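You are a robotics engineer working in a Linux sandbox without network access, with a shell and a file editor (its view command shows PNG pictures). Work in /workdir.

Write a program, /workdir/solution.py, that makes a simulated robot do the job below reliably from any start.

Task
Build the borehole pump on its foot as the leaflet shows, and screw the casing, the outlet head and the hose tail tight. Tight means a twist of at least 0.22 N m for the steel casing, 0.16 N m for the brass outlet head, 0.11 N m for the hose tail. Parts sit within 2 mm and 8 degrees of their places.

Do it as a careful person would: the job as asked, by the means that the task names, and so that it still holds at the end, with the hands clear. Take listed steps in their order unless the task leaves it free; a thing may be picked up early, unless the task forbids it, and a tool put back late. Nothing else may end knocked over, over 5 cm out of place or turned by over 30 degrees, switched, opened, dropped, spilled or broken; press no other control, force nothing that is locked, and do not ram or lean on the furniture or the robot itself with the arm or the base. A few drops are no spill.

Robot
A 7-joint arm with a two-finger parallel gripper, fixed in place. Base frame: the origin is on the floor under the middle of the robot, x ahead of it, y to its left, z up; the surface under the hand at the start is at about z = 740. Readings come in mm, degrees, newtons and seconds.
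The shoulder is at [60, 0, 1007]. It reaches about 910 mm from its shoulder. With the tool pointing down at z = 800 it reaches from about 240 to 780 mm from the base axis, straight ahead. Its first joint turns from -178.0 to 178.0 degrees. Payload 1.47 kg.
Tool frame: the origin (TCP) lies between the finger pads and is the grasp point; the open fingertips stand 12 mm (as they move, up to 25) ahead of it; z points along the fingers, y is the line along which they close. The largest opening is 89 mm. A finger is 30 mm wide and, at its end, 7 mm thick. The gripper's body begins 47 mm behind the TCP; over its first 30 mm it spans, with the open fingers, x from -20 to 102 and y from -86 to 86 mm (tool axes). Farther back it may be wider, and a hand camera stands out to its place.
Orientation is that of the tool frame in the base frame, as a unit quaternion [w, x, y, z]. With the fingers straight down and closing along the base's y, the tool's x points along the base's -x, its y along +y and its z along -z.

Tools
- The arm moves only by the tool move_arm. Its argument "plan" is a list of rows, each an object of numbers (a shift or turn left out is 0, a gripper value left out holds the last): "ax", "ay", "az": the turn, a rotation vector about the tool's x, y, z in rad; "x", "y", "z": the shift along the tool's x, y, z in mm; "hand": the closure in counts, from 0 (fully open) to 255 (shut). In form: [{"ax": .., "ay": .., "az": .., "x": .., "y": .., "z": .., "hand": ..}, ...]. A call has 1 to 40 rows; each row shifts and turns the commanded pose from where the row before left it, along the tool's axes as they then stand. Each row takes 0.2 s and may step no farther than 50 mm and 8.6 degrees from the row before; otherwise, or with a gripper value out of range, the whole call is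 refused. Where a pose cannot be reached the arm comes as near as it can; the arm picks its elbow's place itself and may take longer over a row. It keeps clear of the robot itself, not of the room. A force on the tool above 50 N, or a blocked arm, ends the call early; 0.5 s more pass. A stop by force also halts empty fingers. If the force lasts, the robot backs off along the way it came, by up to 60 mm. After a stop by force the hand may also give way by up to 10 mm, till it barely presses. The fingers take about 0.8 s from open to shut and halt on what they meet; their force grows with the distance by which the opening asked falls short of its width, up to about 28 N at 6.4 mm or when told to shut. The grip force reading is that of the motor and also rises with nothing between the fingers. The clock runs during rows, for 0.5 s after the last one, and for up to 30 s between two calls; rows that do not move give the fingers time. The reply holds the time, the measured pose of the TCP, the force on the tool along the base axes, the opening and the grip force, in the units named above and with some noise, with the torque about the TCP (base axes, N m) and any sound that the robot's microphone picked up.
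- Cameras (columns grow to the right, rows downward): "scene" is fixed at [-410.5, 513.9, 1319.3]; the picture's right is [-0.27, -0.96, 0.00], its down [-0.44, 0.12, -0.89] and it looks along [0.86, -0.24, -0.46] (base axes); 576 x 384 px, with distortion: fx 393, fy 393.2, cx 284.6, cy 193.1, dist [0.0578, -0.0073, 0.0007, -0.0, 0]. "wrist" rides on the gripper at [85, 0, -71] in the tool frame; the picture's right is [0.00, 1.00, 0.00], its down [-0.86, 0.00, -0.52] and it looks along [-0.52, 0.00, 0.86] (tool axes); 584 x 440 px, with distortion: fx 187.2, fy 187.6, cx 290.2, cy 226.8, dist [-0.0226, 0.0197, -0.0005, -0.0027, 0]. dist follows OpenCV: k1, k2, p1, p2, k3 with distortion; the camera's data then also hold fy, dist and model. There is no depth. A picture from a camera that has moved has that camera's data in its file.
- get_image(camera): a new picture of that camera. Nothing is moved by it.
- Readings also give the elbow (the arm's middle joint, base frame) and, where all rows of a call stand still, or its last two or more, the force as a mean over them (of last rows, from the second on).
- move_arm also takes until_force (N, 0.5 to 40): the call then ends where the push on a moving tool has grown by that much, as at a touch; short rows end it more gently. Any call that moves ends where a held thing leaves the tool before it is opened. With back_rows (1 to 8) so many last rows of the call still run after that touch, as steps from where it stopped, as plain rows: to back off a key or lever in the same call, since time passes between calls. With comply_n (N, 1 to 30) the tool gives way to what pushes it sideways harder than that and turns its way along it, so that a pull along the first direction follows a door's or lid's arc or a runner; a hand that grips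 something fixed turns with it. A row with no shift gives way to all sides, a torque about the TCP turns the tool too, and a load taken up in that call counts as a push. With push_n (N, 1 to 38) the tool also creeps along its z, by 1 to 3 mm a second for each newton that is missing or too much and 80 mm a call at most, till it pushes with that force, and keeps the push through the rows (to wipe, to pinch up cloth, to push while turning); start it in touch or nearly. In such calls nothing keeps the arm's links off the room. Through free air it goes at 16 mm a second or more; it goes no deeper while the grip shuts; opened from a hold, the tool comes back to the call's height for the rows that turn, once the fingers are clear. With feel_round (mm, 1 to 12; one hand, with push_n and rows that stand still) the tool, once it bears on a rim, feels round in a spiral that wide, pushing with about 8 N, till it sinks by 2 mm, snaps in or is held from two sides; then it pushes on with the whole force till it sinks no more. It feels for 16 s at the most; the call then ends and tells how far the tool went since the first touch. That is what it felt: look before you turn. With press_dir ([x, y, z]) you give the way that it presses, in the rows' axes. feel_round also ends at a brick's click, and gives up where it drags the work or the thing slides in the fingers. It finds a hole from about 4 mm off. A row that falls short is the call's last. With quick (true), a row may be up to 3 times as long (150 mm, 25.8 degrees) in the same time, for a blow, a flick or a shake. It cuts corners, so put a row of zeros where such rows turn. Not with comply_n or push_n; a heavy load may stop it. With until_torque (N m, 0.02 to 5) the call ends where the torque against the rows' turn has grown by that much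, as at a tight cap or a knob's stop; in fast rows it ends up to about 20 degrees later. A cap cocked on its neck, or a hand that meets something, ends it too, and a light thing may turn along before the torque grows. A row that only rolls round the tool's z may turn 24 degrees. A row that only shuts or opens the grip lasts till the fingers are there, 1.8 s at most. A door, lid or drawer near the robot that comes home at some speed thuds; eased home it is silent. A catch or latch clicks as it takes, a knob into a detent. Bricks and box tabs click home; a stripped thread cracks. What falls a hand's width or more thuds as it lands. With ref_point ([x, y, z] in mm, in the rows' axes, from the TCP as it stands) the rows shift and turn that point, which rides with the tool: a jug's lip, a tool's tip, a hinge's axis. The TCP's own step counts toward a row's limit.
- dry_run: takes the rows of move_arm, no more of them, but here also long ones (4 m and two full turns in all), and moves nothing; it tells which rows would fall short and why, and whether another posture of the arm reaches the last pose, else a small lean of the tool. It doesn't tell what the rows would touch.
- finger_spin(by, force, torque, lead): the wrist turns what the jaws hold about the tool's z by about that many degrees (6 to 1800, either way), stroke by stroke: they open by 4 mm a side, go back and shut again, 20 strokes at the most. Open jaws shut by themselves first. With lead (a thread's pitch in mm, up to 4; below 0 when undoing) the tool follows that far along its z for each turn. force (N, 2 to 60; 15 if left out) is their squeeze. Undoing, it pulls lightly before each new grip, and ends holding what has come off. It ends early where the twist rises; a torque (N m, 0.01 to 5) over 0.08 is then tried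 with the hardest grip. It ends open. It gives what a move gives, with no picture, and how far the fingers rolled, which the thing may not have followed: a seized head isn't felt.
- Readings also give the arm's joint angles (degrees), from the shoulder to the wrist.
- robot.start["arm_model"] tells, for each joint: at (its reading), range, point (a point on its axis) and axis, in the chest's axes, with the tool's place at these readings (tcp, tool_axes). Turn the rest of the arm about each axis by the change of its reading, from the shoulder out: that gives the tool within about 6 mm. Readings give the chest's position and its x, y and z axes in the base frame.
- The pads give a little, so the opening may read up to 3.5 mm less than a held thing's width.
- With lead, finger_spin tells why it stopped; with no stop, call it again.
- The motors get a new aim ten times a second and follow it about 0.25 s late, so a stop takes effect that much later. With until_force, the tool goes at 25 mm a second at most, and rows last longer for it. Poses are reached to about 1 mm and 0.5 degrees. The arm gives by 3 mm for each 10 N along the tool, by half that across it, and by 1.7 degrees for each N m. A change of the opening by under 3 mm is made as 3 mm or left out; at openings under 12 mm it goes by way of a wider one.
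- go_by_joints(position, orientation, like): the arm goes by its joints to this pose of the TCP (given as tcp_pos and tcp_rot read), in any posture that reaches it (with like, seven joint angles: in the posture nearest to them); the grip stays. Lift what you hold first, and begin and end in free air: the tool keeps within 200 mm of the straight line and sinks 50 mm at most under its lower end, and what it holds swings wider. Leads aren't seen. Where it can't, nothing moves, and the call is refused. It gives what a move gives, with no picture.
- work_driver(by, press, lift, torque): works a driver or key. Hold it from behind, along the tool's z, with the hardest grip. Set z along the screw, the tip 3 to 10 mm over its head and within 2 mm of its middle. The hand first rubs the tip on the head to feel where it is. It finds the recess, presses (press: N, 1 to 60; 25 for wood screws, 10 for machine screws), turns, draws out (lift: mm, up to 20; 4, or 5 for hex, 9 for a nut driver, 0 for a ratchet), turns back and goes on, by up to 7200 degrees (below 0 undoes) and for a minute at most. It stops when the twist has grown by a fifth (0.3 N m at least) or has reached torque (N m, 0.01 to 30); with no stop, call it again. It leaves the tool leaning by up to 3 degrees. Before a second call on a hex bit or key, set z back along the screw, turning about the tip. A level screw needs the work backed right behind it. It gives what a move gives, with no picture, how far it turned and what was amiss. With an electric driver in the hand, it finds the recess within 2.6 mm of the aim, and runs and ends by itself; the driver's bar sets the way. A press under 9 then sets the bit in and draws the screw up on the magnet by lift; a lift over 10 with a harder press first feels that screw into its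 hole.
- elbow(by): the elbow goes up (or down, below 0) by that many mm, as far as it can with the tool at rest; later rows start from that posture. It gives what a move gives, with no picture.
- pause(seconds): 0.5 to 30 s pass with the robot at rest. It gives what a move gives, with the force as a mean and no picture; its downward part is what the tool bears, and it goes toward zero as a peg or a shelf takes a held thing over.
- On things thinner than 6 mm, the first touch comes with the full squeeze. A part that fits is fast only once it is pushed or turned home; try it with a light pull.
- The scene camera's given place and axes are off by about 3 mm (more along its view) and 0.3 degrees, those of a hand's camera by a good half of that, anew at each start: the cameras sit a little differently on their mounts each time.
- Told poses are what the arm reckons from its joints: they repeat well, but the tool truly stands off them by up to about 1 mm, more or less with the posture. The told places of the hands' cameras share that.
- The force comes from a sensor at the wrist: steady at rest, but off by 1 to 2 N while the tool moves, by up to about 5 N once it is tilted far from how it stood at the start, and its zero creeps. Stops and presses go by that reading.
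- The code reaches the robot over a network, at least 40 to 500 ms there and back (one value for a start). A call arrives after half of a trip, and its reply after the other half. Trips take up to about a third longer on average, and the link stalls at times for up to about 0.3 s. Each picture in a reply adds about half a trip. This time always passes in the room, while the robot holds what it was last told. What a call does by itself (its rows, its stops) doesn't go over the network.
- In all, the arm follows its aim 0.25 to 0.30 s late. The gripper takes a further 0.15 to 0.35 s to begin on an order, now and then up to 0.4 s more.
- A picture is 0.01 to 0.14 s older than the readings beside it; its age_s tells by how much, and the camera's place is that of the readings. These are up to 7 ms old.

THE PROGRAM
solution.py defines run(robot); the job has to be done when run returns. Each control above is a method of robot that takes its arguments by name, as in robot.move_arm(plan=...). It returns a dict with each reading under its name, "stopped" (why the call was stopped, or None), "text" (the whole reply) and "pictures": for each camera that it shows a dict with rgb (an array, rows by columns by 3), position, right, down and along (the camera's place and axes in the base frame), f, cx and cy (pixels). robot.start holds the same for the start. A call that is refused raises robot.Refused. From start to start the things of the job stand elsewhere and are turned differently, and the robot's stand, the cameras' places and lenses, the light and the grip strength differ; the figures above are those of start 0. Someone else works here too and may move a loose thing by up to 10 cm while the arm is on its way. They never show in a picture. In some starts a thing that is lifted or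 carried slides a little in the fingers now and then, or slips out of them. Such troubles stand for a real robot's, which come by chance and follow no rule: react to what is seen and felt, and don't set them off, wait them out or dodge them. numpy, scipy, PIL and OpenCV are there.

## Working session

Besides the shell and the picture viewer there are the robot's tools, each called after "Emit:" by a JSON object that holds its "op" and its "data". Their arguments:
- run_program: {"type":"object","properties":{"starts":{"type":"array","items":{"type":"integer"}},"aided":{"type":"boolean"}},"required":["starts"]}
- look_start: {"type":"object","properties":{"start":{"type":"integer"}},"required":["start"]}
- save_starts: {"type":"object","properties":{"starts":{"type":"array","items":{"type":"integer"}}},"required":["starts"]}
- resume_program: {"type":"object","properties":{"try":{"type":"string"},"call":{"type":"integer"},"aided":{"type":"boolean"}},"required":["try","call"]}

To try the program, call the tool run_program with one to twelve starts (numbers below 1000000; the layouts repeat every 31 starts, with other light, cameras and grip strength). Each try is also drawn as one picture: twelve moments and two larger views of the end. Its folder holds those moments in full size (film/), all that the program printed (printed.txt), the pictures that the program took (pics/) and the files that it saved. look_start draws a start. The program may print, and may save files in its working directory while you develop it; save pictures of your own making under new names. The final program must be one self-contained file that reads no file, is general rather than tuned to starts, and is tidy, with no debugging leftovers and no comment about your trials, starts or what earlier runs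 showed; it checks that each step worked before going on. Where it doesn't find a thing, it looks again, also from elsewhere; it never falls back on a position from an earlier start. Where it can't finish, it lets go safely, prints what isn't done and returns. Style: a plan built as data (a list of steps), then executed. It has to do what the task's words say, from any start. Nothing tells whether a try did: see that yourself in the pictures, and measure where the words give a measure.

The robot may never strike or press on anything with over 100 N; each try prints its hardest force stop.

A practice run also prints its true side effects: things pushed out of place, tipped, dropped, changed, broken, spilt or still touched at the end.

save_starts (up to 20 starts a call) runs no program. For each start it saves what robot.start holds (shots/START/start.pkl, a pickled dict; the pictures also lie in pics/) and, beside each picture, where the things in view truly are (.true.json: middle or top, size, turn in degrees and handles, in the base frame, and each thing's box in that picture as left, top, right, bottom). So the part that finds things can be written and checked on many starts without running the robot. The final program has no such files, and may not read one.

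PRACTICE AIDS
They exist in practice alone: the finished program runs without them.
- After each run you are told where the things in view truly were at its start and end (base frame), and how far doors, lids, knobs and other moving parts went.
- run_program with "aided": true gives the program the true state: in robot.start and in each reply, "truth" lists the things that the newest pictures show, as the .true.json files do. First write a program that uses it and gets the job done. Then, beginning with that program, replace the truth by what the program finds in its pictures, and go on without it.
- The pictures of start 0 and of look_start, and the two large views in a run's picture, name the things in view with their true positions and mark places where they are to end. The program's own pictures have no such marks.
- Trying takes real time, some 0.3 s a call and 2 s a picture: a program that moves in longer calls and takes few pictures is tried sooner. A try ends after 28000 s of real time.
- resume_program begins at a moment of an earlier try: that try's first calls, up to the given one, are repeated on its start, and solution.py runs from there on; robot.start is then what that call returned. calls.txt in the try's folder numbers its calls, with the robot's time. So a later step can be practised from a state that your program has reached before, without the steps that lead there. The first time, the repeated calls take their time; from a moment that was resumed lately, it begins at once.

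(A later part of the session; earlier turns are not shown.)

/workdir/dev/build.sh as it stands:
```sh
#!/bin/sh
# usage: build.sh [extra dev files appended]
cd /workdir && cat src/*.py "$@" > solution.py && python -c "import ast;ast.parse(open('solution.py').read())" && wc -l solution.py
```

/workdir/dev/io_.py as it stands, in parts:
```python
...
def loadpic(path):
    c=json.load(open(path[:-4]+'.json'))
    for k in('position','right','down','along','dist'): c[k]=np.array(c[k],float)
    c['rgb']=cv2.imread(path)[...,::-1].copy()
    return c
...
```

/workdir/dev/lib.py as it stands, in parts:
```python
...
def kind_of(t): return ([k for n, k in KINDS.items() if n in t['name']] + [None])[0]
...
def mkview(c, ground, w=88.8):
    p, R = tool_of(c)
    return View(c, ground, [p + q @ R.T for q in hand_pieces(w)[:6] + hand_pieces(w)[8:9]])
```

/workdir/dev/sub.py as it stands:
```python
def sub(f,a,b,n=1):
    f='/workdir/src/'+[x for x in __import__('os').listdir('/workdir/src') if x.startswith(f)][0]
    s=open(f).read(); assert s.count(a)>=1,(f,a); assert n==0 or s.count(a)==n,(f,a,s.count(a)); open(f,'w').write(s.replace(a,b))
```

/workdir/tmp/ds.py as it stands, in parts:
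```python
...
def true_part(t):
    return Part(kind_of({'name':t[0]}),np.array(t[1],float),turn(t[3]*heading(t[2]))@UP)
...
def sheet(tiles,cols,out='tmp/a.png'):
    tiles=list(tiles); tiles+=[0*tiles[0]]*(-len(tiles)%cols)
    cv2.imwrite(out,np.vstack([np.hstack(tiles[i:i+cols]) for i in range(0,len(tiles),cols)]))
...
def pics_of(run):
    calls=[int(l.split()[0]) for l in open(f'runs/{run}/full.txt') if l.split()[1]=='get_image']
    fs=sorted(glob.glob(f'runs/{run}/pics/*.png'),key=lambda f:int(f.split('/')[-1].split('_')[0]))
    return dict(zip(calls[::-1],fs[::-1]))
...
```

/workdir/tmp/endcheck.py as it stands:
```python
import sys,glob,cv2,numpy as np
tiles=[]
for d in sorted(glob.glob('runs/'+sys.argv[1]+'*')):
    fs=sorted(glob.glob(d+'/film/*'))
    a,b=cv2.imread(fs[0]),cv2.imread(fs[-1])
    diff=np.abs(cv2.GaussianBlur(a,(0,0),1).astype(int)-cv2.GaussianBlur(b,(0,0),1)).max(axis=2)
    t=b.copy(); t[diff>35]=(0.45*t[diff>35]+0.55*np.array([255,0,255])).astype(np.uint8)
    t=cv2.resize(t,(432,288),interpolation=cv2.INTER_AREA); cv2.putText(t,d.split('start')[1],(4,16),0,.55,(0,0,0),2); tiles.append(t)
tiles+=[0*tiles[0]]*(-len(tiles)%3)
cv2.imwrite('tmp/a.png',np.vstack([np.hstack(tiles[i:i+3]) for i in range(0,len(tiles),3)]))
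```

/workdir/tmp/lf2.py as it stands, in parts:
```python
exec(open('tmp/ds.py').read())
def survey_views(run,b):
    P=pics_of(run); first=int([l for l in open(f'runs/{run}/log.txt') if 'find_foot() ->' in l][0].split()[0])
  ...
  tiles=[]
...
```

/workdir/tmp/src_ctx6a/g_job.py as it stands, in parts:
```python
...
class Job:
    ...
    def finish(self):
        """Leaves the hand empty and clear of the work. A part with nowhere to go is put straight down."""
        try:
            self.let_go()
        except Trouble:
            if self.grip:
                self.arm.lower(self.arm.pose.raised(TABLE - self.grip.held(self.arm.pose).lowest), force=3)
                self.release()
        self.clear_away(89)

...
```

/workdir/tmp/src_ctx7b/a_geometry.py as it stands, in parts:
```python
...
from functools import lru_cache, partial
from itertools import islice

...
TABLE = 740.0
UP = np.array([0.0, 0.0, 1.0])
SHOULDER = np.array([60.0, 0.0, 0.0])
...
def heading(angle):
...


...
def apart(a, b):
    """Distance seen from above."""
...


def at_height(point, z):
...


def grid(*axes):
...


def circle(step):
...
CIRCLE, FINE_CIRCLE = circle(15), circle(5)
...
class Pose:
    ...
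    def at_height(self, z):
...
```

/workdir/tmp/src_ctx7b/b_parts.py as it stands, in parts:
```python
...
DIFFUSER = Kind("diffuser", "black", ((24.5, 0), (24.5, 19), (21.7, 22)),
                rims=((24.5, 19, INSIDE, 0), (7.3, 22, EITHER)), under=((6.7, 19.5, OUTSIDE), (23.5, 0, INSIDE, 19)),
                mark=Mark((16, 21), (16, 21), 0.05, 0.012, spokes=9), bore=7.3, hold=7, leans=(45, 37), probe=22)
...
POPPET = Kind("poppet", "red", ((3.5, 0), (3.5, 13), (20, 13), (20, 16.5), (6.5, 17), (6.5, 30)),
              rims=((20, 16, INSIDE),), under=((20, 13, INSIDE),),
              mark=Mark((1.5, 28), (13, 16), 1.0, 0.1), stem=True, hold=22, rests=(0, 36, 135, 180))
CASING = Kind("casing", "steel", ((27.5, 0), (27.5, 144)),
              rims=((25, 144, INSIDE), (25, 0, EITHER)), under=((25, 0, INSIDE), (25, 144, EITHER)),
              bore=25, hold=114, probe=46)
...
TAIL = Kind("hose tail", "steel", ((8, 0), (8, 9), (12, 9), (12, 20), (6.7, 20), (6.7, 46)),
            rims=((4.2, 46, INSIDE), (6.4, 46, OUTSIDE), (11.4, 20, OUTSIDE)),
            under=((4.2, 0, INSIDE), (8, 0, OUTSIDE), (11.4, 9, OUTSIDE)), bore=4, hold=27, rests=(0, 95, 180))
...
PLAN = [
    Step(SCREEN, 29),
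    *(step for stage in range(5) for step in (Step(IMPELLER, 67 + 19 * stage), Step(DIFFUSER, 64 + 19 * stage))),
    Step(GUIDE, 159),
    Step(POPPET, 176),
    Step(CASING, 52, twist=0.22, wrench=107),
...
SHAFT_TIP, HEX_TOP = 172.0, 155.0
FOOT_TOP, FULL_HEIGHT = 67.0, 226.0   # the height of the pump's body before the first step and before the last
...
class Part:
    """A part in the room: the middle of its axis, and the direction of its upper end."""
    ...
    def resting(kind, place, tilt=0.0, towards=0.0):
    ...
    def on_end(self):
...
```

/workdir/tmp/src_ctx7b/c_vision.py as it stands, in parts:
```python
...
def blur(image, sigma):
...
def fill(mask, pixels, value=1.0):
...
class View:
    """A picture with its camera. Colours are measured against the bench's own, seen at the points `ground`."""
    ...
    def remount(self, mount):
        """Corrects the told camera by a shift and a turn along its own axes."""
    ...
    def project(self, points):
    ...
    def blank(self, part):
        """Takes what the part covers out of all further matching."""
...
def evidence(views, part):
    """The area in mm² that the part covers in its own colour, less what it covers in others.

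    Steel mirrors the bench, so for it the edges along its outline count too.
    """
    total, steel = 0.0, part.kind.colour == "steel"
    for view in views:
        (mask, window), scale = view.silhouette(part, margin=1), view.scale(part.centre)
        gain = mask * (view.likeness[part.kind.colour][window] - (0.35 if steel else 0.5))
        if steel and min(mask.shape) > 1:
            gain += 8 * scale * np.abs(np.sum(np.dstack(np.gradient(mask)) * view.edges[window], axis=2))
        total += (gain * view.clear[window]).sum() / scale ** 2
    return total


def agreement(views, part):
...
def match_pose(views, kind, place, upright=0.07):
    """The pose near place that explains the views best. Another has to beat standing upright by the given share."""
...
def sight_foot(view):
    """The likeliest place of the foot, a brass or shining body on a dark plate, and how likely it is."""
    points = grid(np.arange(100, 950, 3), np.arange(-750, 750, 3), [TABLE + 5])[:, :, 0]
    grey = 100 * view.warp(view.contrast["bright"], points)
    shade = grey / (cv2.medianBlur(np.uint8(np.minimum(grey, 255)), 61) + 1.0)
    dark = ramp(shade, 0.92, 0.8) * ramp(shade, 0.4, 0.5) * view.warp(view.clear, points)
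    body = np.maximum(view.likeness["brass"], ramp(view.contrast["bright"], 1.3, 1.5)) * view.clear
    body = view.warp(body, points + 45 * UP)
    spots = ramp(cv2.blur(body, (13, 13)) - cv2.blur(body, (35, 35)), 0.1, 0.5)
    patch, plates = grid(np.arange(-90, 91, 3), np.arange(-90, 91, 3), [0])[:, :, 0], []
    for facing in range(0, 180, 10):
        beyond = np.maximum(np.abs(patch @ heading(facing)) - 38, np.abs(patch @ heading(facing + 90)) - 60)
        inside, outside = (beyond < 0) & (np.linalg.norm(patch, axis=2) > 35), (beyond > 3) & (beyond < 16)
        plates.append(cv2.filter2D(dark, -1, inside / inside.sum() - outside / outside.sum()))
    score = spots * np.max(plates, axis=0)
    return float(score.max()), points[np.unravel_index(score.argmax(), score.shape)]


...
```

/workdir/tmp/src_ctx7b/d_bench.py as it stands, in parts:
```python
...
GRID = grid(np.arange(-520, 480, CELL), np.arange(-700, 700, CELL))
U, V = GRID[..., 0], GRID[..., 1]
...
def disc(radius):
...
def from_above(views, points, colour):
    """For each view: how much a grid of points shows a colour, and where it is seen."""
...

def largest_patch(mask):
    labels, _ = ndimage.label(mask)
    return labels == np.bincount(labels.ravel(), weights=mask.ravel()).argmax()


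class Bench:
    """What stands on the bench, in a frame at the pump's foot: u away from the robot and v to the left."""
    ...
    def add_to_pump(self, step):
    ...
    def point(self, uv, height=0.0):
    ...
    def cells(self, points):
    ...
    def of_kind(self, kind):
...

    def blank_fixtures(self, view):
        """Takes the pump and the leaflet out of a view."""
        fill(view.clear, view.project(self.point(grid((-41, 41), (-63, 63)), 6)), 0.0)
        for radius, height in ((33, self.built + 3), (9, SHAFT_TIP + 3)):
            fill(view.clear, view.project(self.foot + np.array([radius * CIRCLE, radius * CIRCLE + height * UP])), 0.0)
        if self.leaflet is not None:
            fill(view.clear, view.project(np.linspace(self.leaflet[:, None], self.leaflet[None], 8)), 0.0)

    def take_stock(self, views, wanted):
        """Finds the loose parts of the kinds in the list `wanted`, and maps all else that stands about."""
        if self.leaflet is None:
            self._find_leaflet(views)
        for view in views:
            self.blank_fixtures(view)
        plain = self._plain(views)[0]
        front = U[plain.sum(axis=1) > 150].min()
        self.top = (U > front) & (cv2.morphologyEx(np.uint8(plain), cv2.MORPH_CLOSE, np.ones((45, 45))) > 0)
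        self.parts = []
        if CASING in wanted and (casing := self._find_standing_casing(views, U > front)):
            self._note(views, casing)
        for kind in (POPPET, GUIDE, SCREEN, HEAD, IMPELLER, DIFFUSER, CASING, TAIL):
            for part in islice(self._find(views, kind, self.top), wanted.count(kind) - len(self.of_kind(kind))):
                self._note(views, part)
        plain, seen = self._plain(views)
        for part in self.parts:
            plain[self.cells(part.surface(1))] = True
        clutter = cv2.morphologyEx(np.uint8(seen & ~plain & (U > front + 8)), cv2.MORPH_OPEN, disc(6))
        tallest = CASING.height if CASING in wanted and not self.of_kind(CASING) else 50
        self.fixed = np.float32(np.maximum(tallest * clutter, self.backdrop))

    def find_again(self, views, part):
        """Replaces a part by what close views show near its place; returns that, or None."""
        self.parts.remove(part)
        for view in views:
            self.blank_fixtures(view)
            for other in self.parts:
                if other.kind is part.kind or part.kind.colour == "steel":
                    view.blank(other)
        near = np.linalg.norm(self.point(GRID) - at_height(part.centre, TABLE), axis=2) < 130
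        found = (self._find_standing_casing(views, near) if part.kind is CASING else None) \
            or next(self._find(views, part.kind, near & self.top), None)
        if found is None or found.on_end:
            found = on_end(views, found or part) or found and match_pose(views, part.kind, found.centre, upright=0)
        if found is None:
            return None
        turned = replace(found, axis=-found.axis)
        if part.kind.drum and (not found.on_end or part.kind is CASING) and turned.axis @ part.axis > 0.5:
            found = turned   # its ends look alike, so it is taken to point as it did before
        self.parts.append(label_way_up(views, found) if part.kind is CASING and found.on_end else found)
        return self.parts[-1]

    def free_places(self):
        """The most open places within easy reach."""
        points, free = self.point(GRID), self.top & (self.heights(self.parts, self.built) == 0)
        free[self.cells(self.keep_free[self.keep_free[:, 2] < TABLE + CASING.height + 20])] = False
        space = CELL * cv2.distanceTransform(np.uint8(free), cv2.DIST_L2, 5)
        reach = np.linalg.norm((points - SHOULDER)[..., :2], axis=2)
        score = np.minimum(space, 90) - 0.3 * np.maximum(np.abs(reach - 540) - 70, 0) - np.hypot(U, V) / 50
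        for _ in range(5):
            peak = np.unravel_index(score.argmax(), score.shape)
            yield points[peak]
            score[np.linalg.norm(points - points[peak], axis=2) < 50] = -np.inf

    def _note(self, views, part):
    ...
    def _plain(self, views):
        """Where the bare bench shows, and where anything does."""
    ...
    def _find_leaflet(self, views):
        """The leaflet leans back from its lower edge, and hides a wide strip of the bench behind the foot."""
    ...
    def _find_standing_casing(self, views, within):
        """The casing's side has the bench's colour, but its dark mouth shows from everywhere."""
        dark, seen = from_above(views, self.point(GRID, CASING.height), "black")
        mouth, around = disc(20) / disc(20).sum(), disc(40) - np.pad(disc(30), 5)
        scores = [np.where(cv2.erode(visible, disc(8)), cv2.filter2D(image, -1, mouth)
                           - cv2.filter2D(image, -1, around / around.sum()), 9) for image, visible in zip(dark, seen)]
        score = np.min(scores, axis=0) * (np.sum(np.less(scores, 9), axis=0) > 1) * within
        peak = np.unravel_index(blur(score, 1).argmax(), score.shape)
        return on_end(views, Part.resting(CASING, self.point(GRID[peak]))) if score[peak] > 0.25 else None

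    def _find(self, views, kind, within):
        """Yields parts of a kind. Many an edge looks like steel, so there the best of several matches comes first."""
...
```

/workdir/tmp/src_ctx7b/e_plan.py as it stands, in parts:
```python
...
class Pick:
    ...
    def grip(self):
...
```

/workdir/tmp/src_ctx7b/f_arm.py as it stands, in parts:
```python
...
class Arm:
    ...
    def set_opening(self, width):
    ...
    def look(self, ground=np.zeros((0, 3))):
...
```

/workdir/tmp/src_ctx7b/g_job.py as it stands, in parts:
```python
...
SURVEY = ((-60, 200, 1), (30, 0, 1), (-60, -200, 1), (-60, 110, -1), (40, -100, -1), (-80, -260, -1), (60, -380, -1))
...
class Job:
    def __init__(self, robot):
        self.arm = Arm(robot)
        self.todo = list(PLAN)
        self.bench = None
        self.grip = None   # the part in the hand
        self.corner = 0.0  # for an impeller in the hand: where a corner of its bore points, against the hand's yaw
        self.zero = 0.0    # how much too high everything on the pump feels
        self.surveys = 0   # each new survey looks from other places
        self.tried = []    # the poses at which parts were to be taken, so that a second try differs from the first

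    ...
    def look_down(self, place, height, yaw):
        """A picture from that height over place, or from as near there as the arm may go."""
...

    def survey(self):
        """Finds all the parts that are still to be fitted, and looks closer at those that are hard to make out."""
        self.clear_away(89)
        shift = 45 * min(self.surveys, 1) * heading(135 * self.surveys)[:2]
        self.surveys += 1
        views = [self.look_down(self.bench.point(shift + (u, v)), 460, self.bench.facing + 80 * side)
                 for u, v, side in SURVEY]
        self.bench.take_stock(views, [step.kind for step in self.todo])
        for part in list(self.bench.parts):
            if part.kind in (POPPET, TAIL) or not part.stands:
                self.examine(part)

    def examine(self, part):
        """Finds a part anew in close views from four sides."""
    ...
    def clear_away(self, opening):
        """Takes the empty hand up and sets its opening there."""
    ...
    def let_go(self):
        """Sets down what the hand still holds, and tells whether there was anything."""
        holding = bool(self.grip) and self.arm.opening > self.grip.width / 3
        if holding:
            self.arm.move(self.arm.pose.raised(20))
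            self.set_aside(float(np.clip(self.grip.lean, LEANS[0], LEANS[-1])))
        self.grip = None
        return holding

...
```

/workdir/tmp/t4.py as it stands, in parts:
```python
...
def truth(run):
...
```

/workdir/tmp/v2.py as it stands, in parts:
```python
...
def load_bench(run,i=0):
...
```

```bash
cd /workdir && sed -n '/^27[89] /,/^281 /p' runs/043_start321/full.txt | sed 's/wrist_torque[^|]*|//; s/joint angles[^|]*|//' | cut -c1-260; grep -n "rims casing\|choose(.*casing" runs/043_start321/log.txt | awk -F: '{print $2}' | awk '$1>300 && $1<380' | cut -c1-130 | head; cat > tmp/t6.py <<'E'
_m=__name__; __name__='x'; exec(open('tmp/lf2.py').read()); __name__=_m
run='043_start321'; b=load_bench(run); P=pics_of(run); cs=[c for c in sorted(P) if 301<c<349][:7]; print(cs)
VV=[mkview(loadpic(P[c]),b.ground).remount(b.mount) for c in cs]; b.built=162
for v in VV: b.blank_fixtures(v)
ims=[]
for v,c in zip(VV,cs):
    im=cv2.imread(P[c]); im[v.clear<.5]=im[v.clear<.5]*0.6+np.array([60,0,60])
    x,y=np.int32(v.project(np.array([677,293,884.]))); cv2.circle(im,(x,y),16,(0,255,0),1)
    im=cv2.copyMakeBorder(im,150,150,150,150,0)[y+40:y+260,x+40:x+260]; ims.append(cv2.resize(im,(330,330)))
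sheet(ims,4)
E
python tmp/t6.py
```

```text
278 move_arm t: 529.5 | tcp_pos: [830.5, 113.4, 777.5] | force: [-0.8, -0.4, -0.5] | mean force: [-0.84, -0.4, -0.34] |  opening: 48.7 | finger_force: 22.1 | joint angles: [17.1, 68.1, -5.9, 50.3, -30.8, 47.2, 76.0]
279 move_arm t: 531.4 | tcp_pos: [764.7, 166.3, 871.4] | force: [-1.0, -0.4, -0.2] |  opening: 19.2 | finger_force: 2.2 |  stopped in row 6: the held thing left the tool; the commanded pose is now the measured one
280 move_arm t: 532.2 | tcp_pos: [764.4, 166.3, 889.8] | force: [-0.8, -0.3, -0.7] |  opening: 0.0 | finger_force: 18.4 | joint angles: [22.1, 44.6, -2.8, 72.7, -34.9, 51.2, 80.9]
281 move_arm t: 536.1 | tcp_pos: [516.4, 107.7, 797.3] | force: [-0.9, -0.3, -0.4] |  opening: 0.0 | finger_force: 17.8 | joint angles: [25.4, 12.5, -6.4, 137.5, -69.2, 27.3, 118.8]
332   rims casing[665.9 278.1 812. ] t0/0 moved [0. 0. 0.] share 0.00 tilt 0.0
332   rims casing[665.9 278.1 812. ] t0/0 moved [10.6 12.6  0. ] share 0.50 tilt 0.0
332   rims casing[665.9 278.1 812. ] t0/0 moved [ 9.9 11.2  0. ] share 0.00 tilt 0.0
332   rims casing[665.9 278.1 812. ] t0/0 moved [ 8.7 12.6  0. ] share 0.00 tilt 0.0
332   rims casing[665.9 278.1 812. ] t0/0 moved [11.6 12.8  0. ] share 0.45 tilt 0.0
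332   rims casing[665.9 278.1 812. ] t0/0 moved [0. 0. 0.] share 0.00 tilt 0.0
332   rims casing[665.9 278.1 812. ] t0/0 moved [12.6 11.7  0. ] share 0.00 tilt 0.0
332   rims casing[665.9 278.1 812. ] t180/-180 moved [0. 0. 0.] share 0.00 tilt 180.0
332   rims casing[665.9 278.1 812. ] t180/-180 moved [10.6 12.6  0. ] share 0.50 tilt 180.0
332   rims casing[665.9 278.1 812. ] t180/-180 moved [ 9.9 11.2  0. ] share 0.00 tilt 180.0
[313, 316, 319, 323, 326, 329, 332]
```

View /workdir/tmp/a.png

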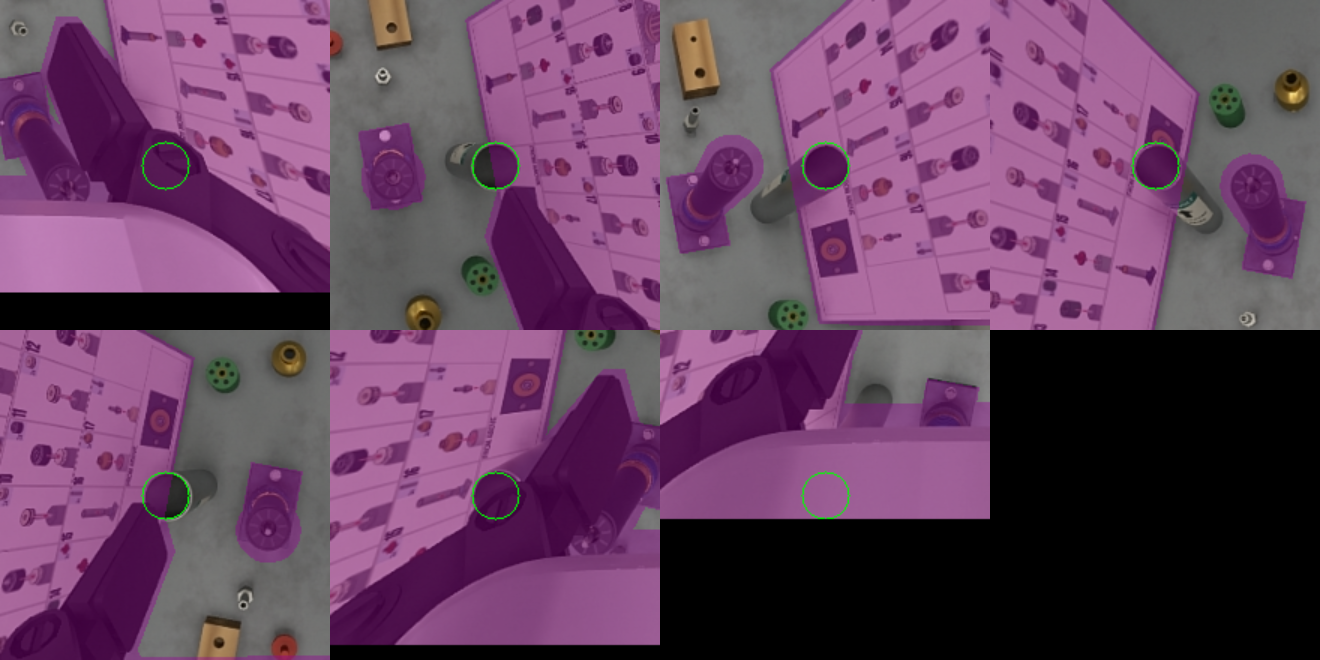

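```bash
cd /workdir
python - <<'E'
exec(open('dev/sub.py').read())
sub('d','''    def blank_fixtures(self, view):
        """Takes the pump and the leaflet out of a view."""
        fill(view.clear, view.project(self.point(grid((-41, 41), (-63, 63)), 6)), 0.0)
        for radius, height in ((33, self.built + 3), (9, SHAFT_TIP + 3)):
            fill(view.clear, view.project(self.foot + np.array([radius * CIRCLE, radius * CIRCLE + height * UP])), 0.0)
        if self.leaflet is not None:
            fill(view.clear, view.project(np.linspace(self.leaflet[:, None], self.leaflet[None], 8)), 0.0)
''','''    def blank_fixtures(self, views, above=0.0):
        """Takes the pump and the leaflet out of the views, as far as they stand over that height."""
        bodies = [self.point(grid((-41, 41), (-63, 63)), 6),
                  self.foot + np.linspace(33 * CIRCLE, 33 * CIRCLE + (self.built + 3) * UP, 20),
                  self.foot + np.linspace(9 * CIRCLE, 9 * CIRCLE + (SHAFT_TIP + 3) * UP, 20),
                  np.linspace(self.leaflet[:, None], self.leaflet[None], 20)]
        for points in (body[body[..., 2] > TABLE + above - 1] for body in bodies):
            for view in views if len(points) else ():
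                fill(view.clear, view.project(points), 0.0)
''')
sub('d','''        for view in views:
            self.blank_fixtures(view)
        plain = self._plain(views)[0]
        front = U[plain.sum(axis=1) > 150].min()
        self.top = (U > front) & (cv2.morphologyEx(np.uint8(plain), cv2.MORPH_CLOSE, np.ones((45, 45))) > 0)
        self.parts = []
        if CASING in wanted and (casing := self._find_standing_casing(views, U > front)):
            self._note(views, casing)
''','''        plain = self._plain(views)[0]
        front = U[plain.sum(axis=1) > 150].min()
        room = (U > front) & (self.backdrop == 0)
        self.top = room & (cv2.morphologyEx(np.uint8(plain), cv2.MORPH_CLOSE, np.ones((45, 45))) > 0)
        self.parts = []
        if CASING in wanted and (casing := self._find_standing_casing(views, room)):
            self._note(views, casing)
        self.blank_fixtures(views)
''')
sub('d','''        for view in views:
            self.blank_fixtures(view)
            for other in self.parts:
                if other.kind is part.kind or part.kind.colour == "steel":
                    view.blank(other)
        near = np.linalg.norm(self.point(GRID) - at_height(part.centre, TABLE), axis=2) < 130
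        found = (self._find_standing_casing(views, near) if part.kind is CASING else None) \\
            or next(self._find(views, part.kind, near & self.top), None)
''','''        near = np.linalg.norm(self.point(GRID) - at_height(part.centre, TABLE), axis=2) < 130
        found = self._find_standing_casing(views, near & (self.backdrop == 0)) if part.kind is CASING else None
        if found is None:
            self.blank_fixtures(views)
            for view, other in product(views, self.parts):
                if other.kind is part.kind or part.kind.colour == "steel":
                    view.blank(other)
            found = next(self._find(views, part.kind, near & self.top), None)
''')
sub('a','from itertools import islice','from itertools import islice, product')
sub('d','''        dark, seen = from_above(views, self.point(GRID, CASING.height), "black")
''','''        self.blank_fixtures(views, above=CASING.height - 15)
        dark, seen = from_above(views, self.point(GRID, CASING.height), "black")
''')
sub('g','''        holding = bool(self.grip) and self.arm.opening > self.grip.width / 3
''','''        if self.grip:
            self.arm.set_opening(0)
        holding = bool(self.grip) and self.arm.opening > self.grip.width / 3
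''')
sub('g','''    def survey(self):
        """Finds all the parts that are still to be fitted, and looks closer at those that are hard to make out."""
        self.clear_away(89)
        shift = 45 * min(self.surveys, 1) * heading(135 * self.surveys)[:2]
        self.surveys += 1
        views = [self.look_down(self.bench.point(shift + (u, v)), 460, self.bench.facing + 80 * side)
                 for u, v, side in SURVEY]
        self.bench.take_stock(views, [step.kind for step in self.todo])
        for part in list(self.bench.parts):
            if part.kind in (POPPET, TAIL) or not part.stands:
                self.examine(part)
''','''    def overview(self):
        """Pictures of the whole bench, each time from other places."""
        self.clear_away(89)
        shift = 45 * min(self.surveys, 1) * heading(135 * self.surveys)[:2]
        self.surveys += 1
        return [self.look_down(self.bench.point(shift + (u, v)), 460, self.bench.facing + 80 * side)
                for u, v, side in SURVEY]

    def survey(self):
        """Finds the parts that are still to be fitted, looking again while one is missing.

        Those that are hard to make out then get a closer look.
        """
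        wanted = [step.kind for step in self.todo]
        for _ in range(3):
            self.bench.take_stock(self.overview(), wanted)
            if len(self.bench.parts) == len(wanted):
                break
        for part in list(self.bench.parts):
            if part.kind in (POPPET, TAIL) or not part.stands:
                self.examine(part)
''')
sub('g','''        self.surveys = 0   # each new survey looks from other places
''','''        self.surveys = 0   # how often the whole bench has been looked over
''')
E
cat > tmp/t7.py <<'E'
_m=__name__; __name__='x'; exec(open('tmp/lf2.py').read()); __name__=_m
import re
for d in sys.argv[1:]:
    run=d.split('/')[-1]; b=load_bench(run); out=[]
    for c in ('wrist','scene'):
        pic=loadpic(f'{d}/pics/000_{c}.png'); v=mkview(pic,np.zeros((0,3))) if c=='wrist' else View(pic)
        s,p=sight_foot(v); out.append('%.2f %s'%(s,'ok' if apart(p,b.foot)<25 else str(p[:2])))
    if 'ok' not in out[0] or 'ok' not in out[1]: print(run,out)
E
python tmp/t7.py runs/03[6789]* runs/041* runs/043*
```

```text
037_start95 ['0.71 ok', '0.37 [274. 696.]']
038_start138 ['0.67 ok', '0.54 [469. 366.]']
038_start147 ['0.76 ok', '0.53 [559. 597.]']
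039_start161 ['0.67 ok', '0.47 [754. 399.]']
041_start210 ['0.65 ok', '0.47 [562. 231.]']
043_start316 ['0.64 [100.  36.]', '0.58 ok']
043_start318 ['0.63 ok', '0.39 [544. 432.]']
```

```bash
cd /workdir && python - <<'E'
exec(open('dev/sub.py').read())
sub('c','''    score = spots * np.max(plates, axis=0)
''','''    out = np.linalg.norm((points - SHOULDER)[..., :2], axis=2)
    score = spots * np.max(plates, axis=0) * ((out > 280) & (out < 850))
''')
sub('c','''"""The likeliest place of the foot, a brass or shining body on a dark plate, and how likely it is."""''',
 '''"""How likely the view shows the foot within reach, a brass or shining body on a dark plate, and where."""''')
E
python tmp/t7.py runs/043*
cat > tmp/t8.py <<'E'
# every survey of a run: take_stock against the truth
_m=__name__; __name__='x'; exec(open('tmp/lf2.py').read()); __name__=_m
import re
_fs=Bench._find_standing_casing
def fs(self,views,within):
    r=_fs(self,views,within)
    dark, seen = from_above(views, self.point(GRID, CASING.height), "black")
    mouth, around = disc(20) / disc(20).sum(), disc(40) - np.pad(disc(30), 5)
    scores = [np.where(cv2.erode(visible, disc(8)), cv2.filter2D(image, -1, mouth) - cv2.filter2D(image, -1, around / around.sum()), 9) for image, visible in zip(dark, seen)]
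    n=np.sum(np.less(scores, 9), axis=0); score = blur(np.min(scores, axis=0) * (n > 1) * within,1)
    far=np.linalg.norm((self.point(GRID)-CAS[0])[...,:2],axis=2)>40 if CAS else score==score
    pk=np.unravel_index((score*far).argmax(),score.shape)
    INFO.append('cas %.2f n%d other %.2f n%d'%((score*~far).max(),n[self.cells(CAS[0])] if CAS else 0,score[pk],n[pk]))
    return r
Bench._find_standing_casing=fs
for d in sys.argv[1:]:
    run=d.split('/')[-1]; P=pics_of(run); rows={r[0]:r[2] for r in map(json.loads,open(f'{d}/truth.jsonl'))}
    high=[c for c in sorted(P) if abs(json.load(open(P[c][:-4]+'.json'))['position'][2]-1200)<8]
    L=open(f'{d}/log.txt').read().split('\n'); b=load_bench(run); b.leaflet=None
    for i in range(0,len(high)-6,7):
        cs=high[i:i+7]; fits=[l for l in L if '> fit' in l and int(l.split()[0])<cs[0]]
        done=len(dict.fromkeys(l.split('fit')[1] for l in fits))-1 if fits else 0
        b.built=FOOT_TOP
        for s in PLAN[:done]: b.add_to_pump(s)
        T=[]
        for c in cs:
            for t in rows.get(c,[]):
                k=kind_of({'name':t[0]})
                if k and apart(t[1],b.foot)>10 and not any(p.kind is k and np.linalg.norm(p.centre-t[1])<9 for p in T): T.append(true_part(t))
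        CAS=[p.centre for p in T if p.kind is CASING and p.on_end]; INFO=[]
        VV=[mkview(loadpic(P[c]),b.ground).remount(b.mount) for c in cs]
        b.take_stock(VV,[s.kind for s in PLAN[done:]])
        miss=[(p.kind.name,p.centre.round()) for p in T if not any(q.kind is p.kind and apart(p.centre,q.centre)<14 for q in b.parts)]
        false=[(p.kind.name,p.centre.round()) for p in b.parts if not any(q.kind is p.kind and apart(p.centre,q.centre)<14 for q in T)]
        err=max([apart(p.centre,CAS[0]) for p in b.of_kind(CASING)],default=0) if CAS else -1
        print(run[2:],cs[0],len(b.parts),'/',16-done,*INFO,'e%.1f'%err,'MISS %s'%miss if miss else '','FALSE %s'%false if false else '',flush=True)
E
export OMP_NUM_THREADS=1 OPENBLAS_NUM_THREADS=1
(python tmp/t8.py runs/043* runs/041* runs/039* > tmp/o1.txt 2>&1 &  python tmp/t8.py runs/038* runs/036* > tmp/o2.txt 2>&1; wait); cat tmp/o1.txt tmp/o2.txt | cut -c1-200
```

```text
043_start318 ['0.63 ok', '0.39 [544. 432.]']
Still running in the background as job /tmp/bash_jobs.1000/6f294262ebdf (pid 10201).
```

```bash
cd /workdir && cat tmp/o1.txt tmp/o2.txt | sed 's/_start/_/; s/array//g' | cut -c1-170
```

```text
3_316 26 16 / 16 cas 0.67 n4 other 0.10 n2 e0.9  
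3_318 18 16 / 16 cas 0.79 n3 other 0.08 n3 e1.6  
3_321 19 16 / 16 cas 0.74 n4 other 0.08 n3 e0.9  
3_321 313 5 / 5 cas 0.74 n3 other 0.11 n2 e1.2  
3_321 352 3 / 5 cas 0.62 n5 other 0.27 n2 e0.8 MISS [('shaft guide', ([798., 161., 755.])), ('poppet', ([395., 325., 755.]))] 
1_100 18 16 / 16 cas 0.63 n3 other 0.04 n3 e0.3  
1_100 317 4 / 4 cas 0.69 n3 other 0.18 n2 e0.4  
1_200 19 16 / 16 cas 0.81 n3 other 0.10 n2 e2.1  
1_200 178 12 / 12 cas 0.84 n3 other 0.12 n3 e1.6  
1_201 18 16 / 16 cas 0.66 n5 other 0.08 n2 e0.7  
1_201 433 2 / 3 cas 0.07 n6 other 0.15 n2 e664.3 MISS [('casing', ([ 339.,  397., 1026.])), ('outlet head', ([746., 199., 758.])), ('hose tail', ([378., 334., 763.]))] FA
1_201 530 1 / 1 e-1.0 MISS [('hose tail', ([456., 308., 751.]))] 
1_202 20 16 / 16 cas 0.83 n3 other 0.08 n2 e2.4  
1_202 121 15 / 15 cas 0.82 n3 other 0.06 n2 e2.4  
1_203 19 16 / 16 cas 0.65 n4 other 0.18 n2 e1.8  
1_204 19 16 / 16 cas 0.81 n3 other 0.06 n3 e1.2  
1_205 19 16 / 16 cas 0.50 n4 other 0.09 n3 e1.5  
1_206 19 16 / 16 cas 0.81 n3 other 0.11 n2 e0.4  
1_207 19 16 / 16 cas 0.55 n6 other 0.07 n2 e1.5  
1_208 20 16 / 16 cas 0.83 n4 other 0.06 n2 e1.4  
1_209 20 16 / 16 cas 0.71 n3 other 0.16 n4 e1.2  
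1_210 19 16 / 16 cas 0.74 n4 other 0.12 n4 e0.9  
1_210 106 16 / 16 cas 0.71 n4 other 0.17 n2 e1.0  
9_151 20 16 / 16 cas 0.88 n3 other 0.06 n3 e2.1  
9_151 60 5 / 16 cas 0.00 n5 other 0.14 n3 e260.4 MISS [('intake screen', ([592., 218., 751.])), ('impeller', ([499., 419., 746.])), ('diffuser', ([ 588., -211.,  751.])),
9_153 20 16 / 16 cas 0.75 n4 other 0.26 n3 e2.4  
9_154 19 16 / 16 cas 0.90 n3 other 0.06 n4 e1.4  
9_161 19 16 / 16 cas 0.68 n4 other 0.08 n2 e1.4  
9_162 18 16 / 16 cas 0.66 n3 other 0.07 n4 e1.7  
9_162 191 11 / 11 cas 0.68 n3 other 0.24 n2 e1.0  
9_171 19 16 / 16 cas 0.82 n3 other 0.08 n2 e2.3  
8_124 19 16 / 16 cas 0.79 n3 other 0.09 n2 e0.6  
8_124 105 16 / 16 cas 0.73 n4 other 0.06 n2 e1.8  
8_129 19 16 / 16 cas 0.70 n5 other 0.14 n3 e2.6  
8_129 105 16 / 16 cas 0.73 n5 other 0.17 n3 e1.1  
8_132 18 16 / 16 cas 0.81 n3 other 0.09 n3 e1.8  
8_135 19 16 / 16 cas 0.74 n4 other 0.08 n3 e1.8  
8_135 223 9 / 9 cas 0.72 n4 other 0.22 n4 e2.8  
8_136 18 16 / 16 cas 0.79 n4 other 0.20 n3 e1.2  
8_138 18 16 / 16 cas 0.85 n3 other 0.11 n2 e1.5  
8_138 104 16 / 16 cas 0.83 n3 other 0.13 n3 e1.4  
8_138 452 3 / 3 cas 0.86 n3 other 0.26 n2 e3.2  
8_140 19 16 / 16 cas 0.84 n3 other 0.06 n2 e0.3  
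8_140 193 11 / 11 cas 0.84 n3 other 0.26 n3 e0.8  
8_140 585 3 / 3 cas 0.00 n0 other 0.24 n2 e-1.0  
8_143 20 16 / 16 cas 0.58 n4 other 0.10 n3 e1.5  
8_145 19 16 / 16 cas 0.59 n6 other 0.10 n2 e1.0  
8_147 19 16 / 16 cas 0.70 n3 other 0.12 n4 e2.8  
8_149 20 16 / 16 cas 0.70 n5 other 0.09 n3 e1.7  
8_150 19 16 / 16 cas 0.77 n5 other 0.07 n3 e2.3  
8_150 317 4 / 4 cas 0.74 n4 other 0.16 n2 e2.7  
6_77 18 16 / 16 cas 0.64 n5 other 0.07 n2 e0.5  
6_79 18 16 / 16 cas 0.62 n4 other 0.13 n4 e3.1  
6_80 19 16 / 16 cas 0.83 n3 other 0.05 n3 e1.2  
6_80 404 2 / 3 cas 0.05 n6 other 0.39 n2 e597.6 MISS [('casing', ([ 442.,  219., 1025.])), ('outlet head', ([610., 151., 758.])), ('hose tail', ([332., 350., 751.]))] FAL
6_82 20 16 / 16 cas 0.86 n3 other 0.06 n3 e0.9  
6_82 179 12 / 12 cas 0.89 n3 other 0.06 n2 e2.7  
6_82 330 8 / 8 cas 0.87 n3 other 0.04 n4 e2.2  
6_86 19 16 / 16 cas 0.70 n4 other 0.11 n4 e2.0  
6_86 121 15 / 15 cas 0.70 n4 other 0.08 n2 e2.3  
6_90 20 16 / 16 cas 0.86 n3 other 0.62 n2 e1.7  
```

```bash
cd /workdir && python - <<'E'
exec(open('dev/sub.py').read())
sub('d','''        peak = np.unravel_index(blur(score, 1).argmax(), score.shape)
        return on_end(views, Part.resting(CASING, self.point(GRID[peak]))) if score[peak] > 0.25 else None
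''','''        casings = (on_end(views, Part.resting(CASING, place))
                   for value, place in islice(peaks(blur(score, 1), self.point(GRID), 40), 3) if value > 0.3)
        return next(filter(None, casings), None)
''')
sub('d','''        for _ in range(5):
            peak = np.unravel_index(score.argmax(), score.shape)
            yield points[peak]
            score[np.linalg.norm(points - points[peak], axis=2) < 50] = -np.inf
''','''        return [place for _, place in islice(peaks(score, points, 50), 5)]
''')
sub('d','''def largest_patch(mask):''','''def peaks(score, points, spacing):
    """Yields the highest values of a map with their points, no two of them nearer than spacing."""
    while True:
        peak = np.unravel_index(score.argmax(), score.shape)
        yield score[peak], points[peak]
        score = np.where(np.linalg.norm(points - points[peak], axis=2) < spacing, -np.inf, score)


def largest_patch(mask):''')
E
cat > tmp/t9.py <<'E'
_m=__name__; __name__='x'; exec(open('tmp/lf2.py').read()); __name__=_m
run='036_start90'; b=load_bench(run); VV,fs=survey_views(run,b); b._find_leaflet(VV)
b.blank_fixtures(VV,129)
dark, seen = from_above(VV, b.point(GRID, CASING.height), "black")
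mouth, around = disc(20) / disc(20).sum(), disc(40) - np.pad(disc(30), 5)
scores = [np.where(cv2.erode(visible, disc(8)), cv2.filter2D(image, -1, mouth) - cv2.filter2D(image, -1, around / around.sum()), 9) for image, visible in zip(dark, seen)]
n=np.sum(np.less(scores, 9), axis=0); score = blur(np.min(scores, axis=0) * (n > 1) * (b.backdrop==0)*(U>-230),1)
for v,p in islice(peaks(score,b.point(GRID),40),3): print(v,p,(p-b.foot)@b.ahead.T,on_end(VV,Part.resting(CASING,p)) is not None, np.array(scores)[(slice(None),*b.cells(p))])
print([(p.kind.name,p.centre) for p in b.parts if p.kind is DIFFUSER])
E
python tmp/t9.py
```

```text
0.85697633 [ 765.9 -471.1  740. ] [ 146. -362.] True [9.  9.  9.  9.  0.9 0.9 0.9]
0.6176036 [ 501.9 -149.1  740. ] [-118.  -40.] False [9.  9.  0.7 0.7 9.  9.  9. ]
0.093610525 [ 753.9 -193.1  740. ] [134. -84.] False [9.  9.  0.1 0.1 0.1 9.  9. ]
[('diffuser', array([ 678.5, -281.3,  751. ])), ('diffuser', array([ 554.7, -169. ,  751. ])), ('diffuser', array([ 466., -221.,  751.])), ('diffuser', array([ 629.8, -462.9,  751. ])), ('diffuser', array([499.5, -86.3, 751. ]))]
```

```bash
cd /workdir && python - <<'E'
exec(open('dev/sub.py').read())
sub('d','''        if found is None:
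            self.blank_fixtures(views)
            for view, other in product(views, self.parts):
                if other.kind is part.kind or part.kind.colour == "steel":
                    view.blank(other)
            found = next(self._find(views, part.kind, near & self.top), None)
        if found is None or found.on_end:
            found = on_end(views, found or part) or found and match_pose(views, part.kind, found.centre, upright=0)
        if found is None:
            return None
''','''        self.blank_fixtures(views)
        for view, other in product(views, self.parts):
            if other.kind is part.kind or part.kind.colour == "steel":
                view.blank(other)
        if found is None:
            found = next(self._find(views, part.kind, near & self.top), None)
            if found is None or found.on_end:
                found = on_end(views, found or part) or found and match_pose(views, part.kind, found.centre, upright=0)
        if found is None:
            return None
''')
E
awk 'length>120{print FILENAME":"FNR": "$0}' src/*.py; grep -n "blank_fixtures" src/*.py tmp/mock.py dev/*.py | cut -c1-110; dev/build.sh dev/trace.py
cat > tmp/t10.py <<'E'
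_m=__name__; __name__='x'; exec(open('tmp/lf2.py').read()); __name__=_m
import re
for d in sys.argv[1:]:
    run=d.split('/')[-1]; P=pics_of(run); rows=[json.loads(l) for l in open(f'runs/{run}/truth.jsonl')]; b=None
    for l in open(f'runs/{run}/log.txt'):
        m=re.match(r'(\d+) +examine\(casing\[([^\]]*)\] t(\d+)/(-?\d+)',l)
        if not m: continue
        call=int(m[1]); at=np.array(m[2].split(),float); cs=[c for c in sorted(P) if c<=call][-4:]
        if b is None: b=load_bench(run); b._find_leaflet(survey_views(run,b)[0])
        VV=[mkview(loadpic(P[c]),b.ground).remount(b.mount) for c in cs]; T=[]
        for c,_,things in rows:
            for t in things if c in cs else ():
                k=kind_of({'name':t[0]})
                if k and not any(p.kind is k and np.linalg.norm(p.centre-t[1])<9 for p in T): T.append(true_part(t))
        old=Part(CASING,at,Part.resting(CASING,at,float(m[3]),float(m[4])).axis); b.built=200
        b.parts=[p for p in T if p.kind is not CASING and apart(p.centre,b.foot)>10]+[old]; r=b.find_again(VV,old)
        tr=[p for p in T if p.kind is CASING][0]
        print(run,call,'true t%.0f'%tr.tilt,r and 'found t%.0f off %.1f dot %.2f'%(r.tilt,apart(r.centre,tr.centre),r.axis@tr.axis),flush=True)
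E
export OMP_NUM_THREADS=1; python tmp/t10.py runs/038_start140 runs/039_start151 runs/039_start171 runs/036_start79 runs/036_start80 runs/037_start111 runs/040_start3
```

```text
src/d_bench.py:85:    def blank_fixtures(self, views, above=0.0):
src/d_bench.py:106:        self.blank_fixtures(views)
src/d_bench.py:122:        self.blank_fixtures(views)
src/d_bench.py:182:        self.blank_fixtures(views, above=CASING.height - 15)
1830 solution.py
038_start140 392 true t90 found t90 off 1.1 dot -1.00
038_start140 496 true t180 found t180 off 1.4 dot 1.00
038_start140 529 true t90 found t90 off 2.0 dot 1.00
038_start140 561 true t0 found t0 off 1.1 dot 1.00
038_start140 621 true t90 found t90 off 0.7 dot -1.00
038_start140 672 true t180 found t180 off 0.6 dot 1.00
038_start140 695 true t180 found t180 off 0.7 dot 1.00
038_start140 718 true t180 found t180 off 0.8 dot 1.00
038_start140 741 true t180 found t180 off 1.1 dot 1.00
038_start140 775 true t90 found t90 off 1.4 dot 1.00
038_start140 809 true t0 found t0 off 1.7 dot 1.00
039_start151 316 true t0 found t0 off 1.2 dot 1.00
039_start171 316 true t0 found t0 off 0.3 dot 1.00
036_start79 346 true t0 found t0 off 1.1 dot 1.00
036_start80 334 true t0 found t0 off 1.5 dot 1.00
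037_start111 332 true t0 found t0 off 1.0 dot 1.00
040_start3 169 true t0 found t0 off 1.8 dot 1.00
```

```bash
cd /workdir && grep "choose(casing\|set_aside\|> carry" runs/038_start140/log.txt | sed 's/  */ /g' | awk '$1>380' | cut -c1-130 | grep -v set_aside | tail -24
```

```text
400 > carry (P[625. 201.8 787.2] y45 l57.0 r38)
431 > carry (P[470. 177.3 955.9] y81 l45.0 r81)
448 > carry (P[469.8 175.8 984.4] y81 l45.0 r81)
461 choose(casing) -> casing[ 662.6 -128.6 767.5] t90/94 P[ 662.1 -121.1 779.1] y94 l-33.0 r93 >57.0 
469 > carry (P[574.3 129.1 839.5] y65 l57.0 r73)
496 choose(casing) -> casing[580.8 140.8 812. ] t180/-180 P[575.9 130.3 861.6] y65 l57.0 r73 >-33.0 
505 > carry (P[587.3 126.6 798.9] y83 l-33.0 r58)
529 choose(casing) -> casing[582.7 77.5 767.5] t90/-97 P[581.8 70.1 779.1] y-97 l-33.0 r-89 >57.0 
537 > carry (P[517.9 67.1 839.5] y-43 l57.0 r-77)
561 choose(casing) -> casing[527.1 61.2 812. ] t0/0 P[521.5 66.3 877.1] y-43 l45.0 r-72 >None 
570 > carry (P[ 408.7 279.8 1091.2] y-19 l45.0 r-81)
639 choose(casing) -> casing[598.7 78.1 767.5] t90/145 P[592.6 82.4 779.1] y145 l-33.0 r124 >57.0 
648 > carry (P[572.8 127.7 839.5] y65 l57.0 r73)
672 choose(casing) -> casing[579.5 140.3 812. ] t180/-180 P[582.7 133.5 865.6] y-65 l-33.0 r-66 >57.0 
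695 choose(casing) -> casing[579.4 140.2 812. ] t180/-180 P[580. 147.7 865.6] y85 l-33.0 r57 >57.0 
718 choose(casing) -> casing[579.5 140.4 812.1] t180/-180 P[578.8 132.9 865.6] y-95 l-33.0 r-95 >57.0 
741 choose(casing) -> casing[579.5 140.4 812. ] t180/-180 P[580.5 128.9 861.6] y95 l57.0 r104 >-33.0 
749 > carry (P[586. 125.1 798.9] y83 l-33.0 r58)
775 choose(casing) -> casing[581.2 76.2 767.5] t90/-97 P[580.3 68.7 779.1] y-97 l-33.0 r-90 >57.0 
783 > carry (P[562.2 35. 839.5] y-47 l57.0 r-75)
809 choose(casing) -> casing[570.3 26.9 812. ] t0/0 P[565.7 20.8 877.2] y53 l45.0 r70 >None 
817 > carry (P[ 470.2 178. 1091.2] y81 l45.0 r81)
850 > carry (P[470.2 178. 986.2] y81 l45.0 r81)
888 > carry (P[ 406.6 280.5 1026.4] y-19 l45.0 r-81)
```

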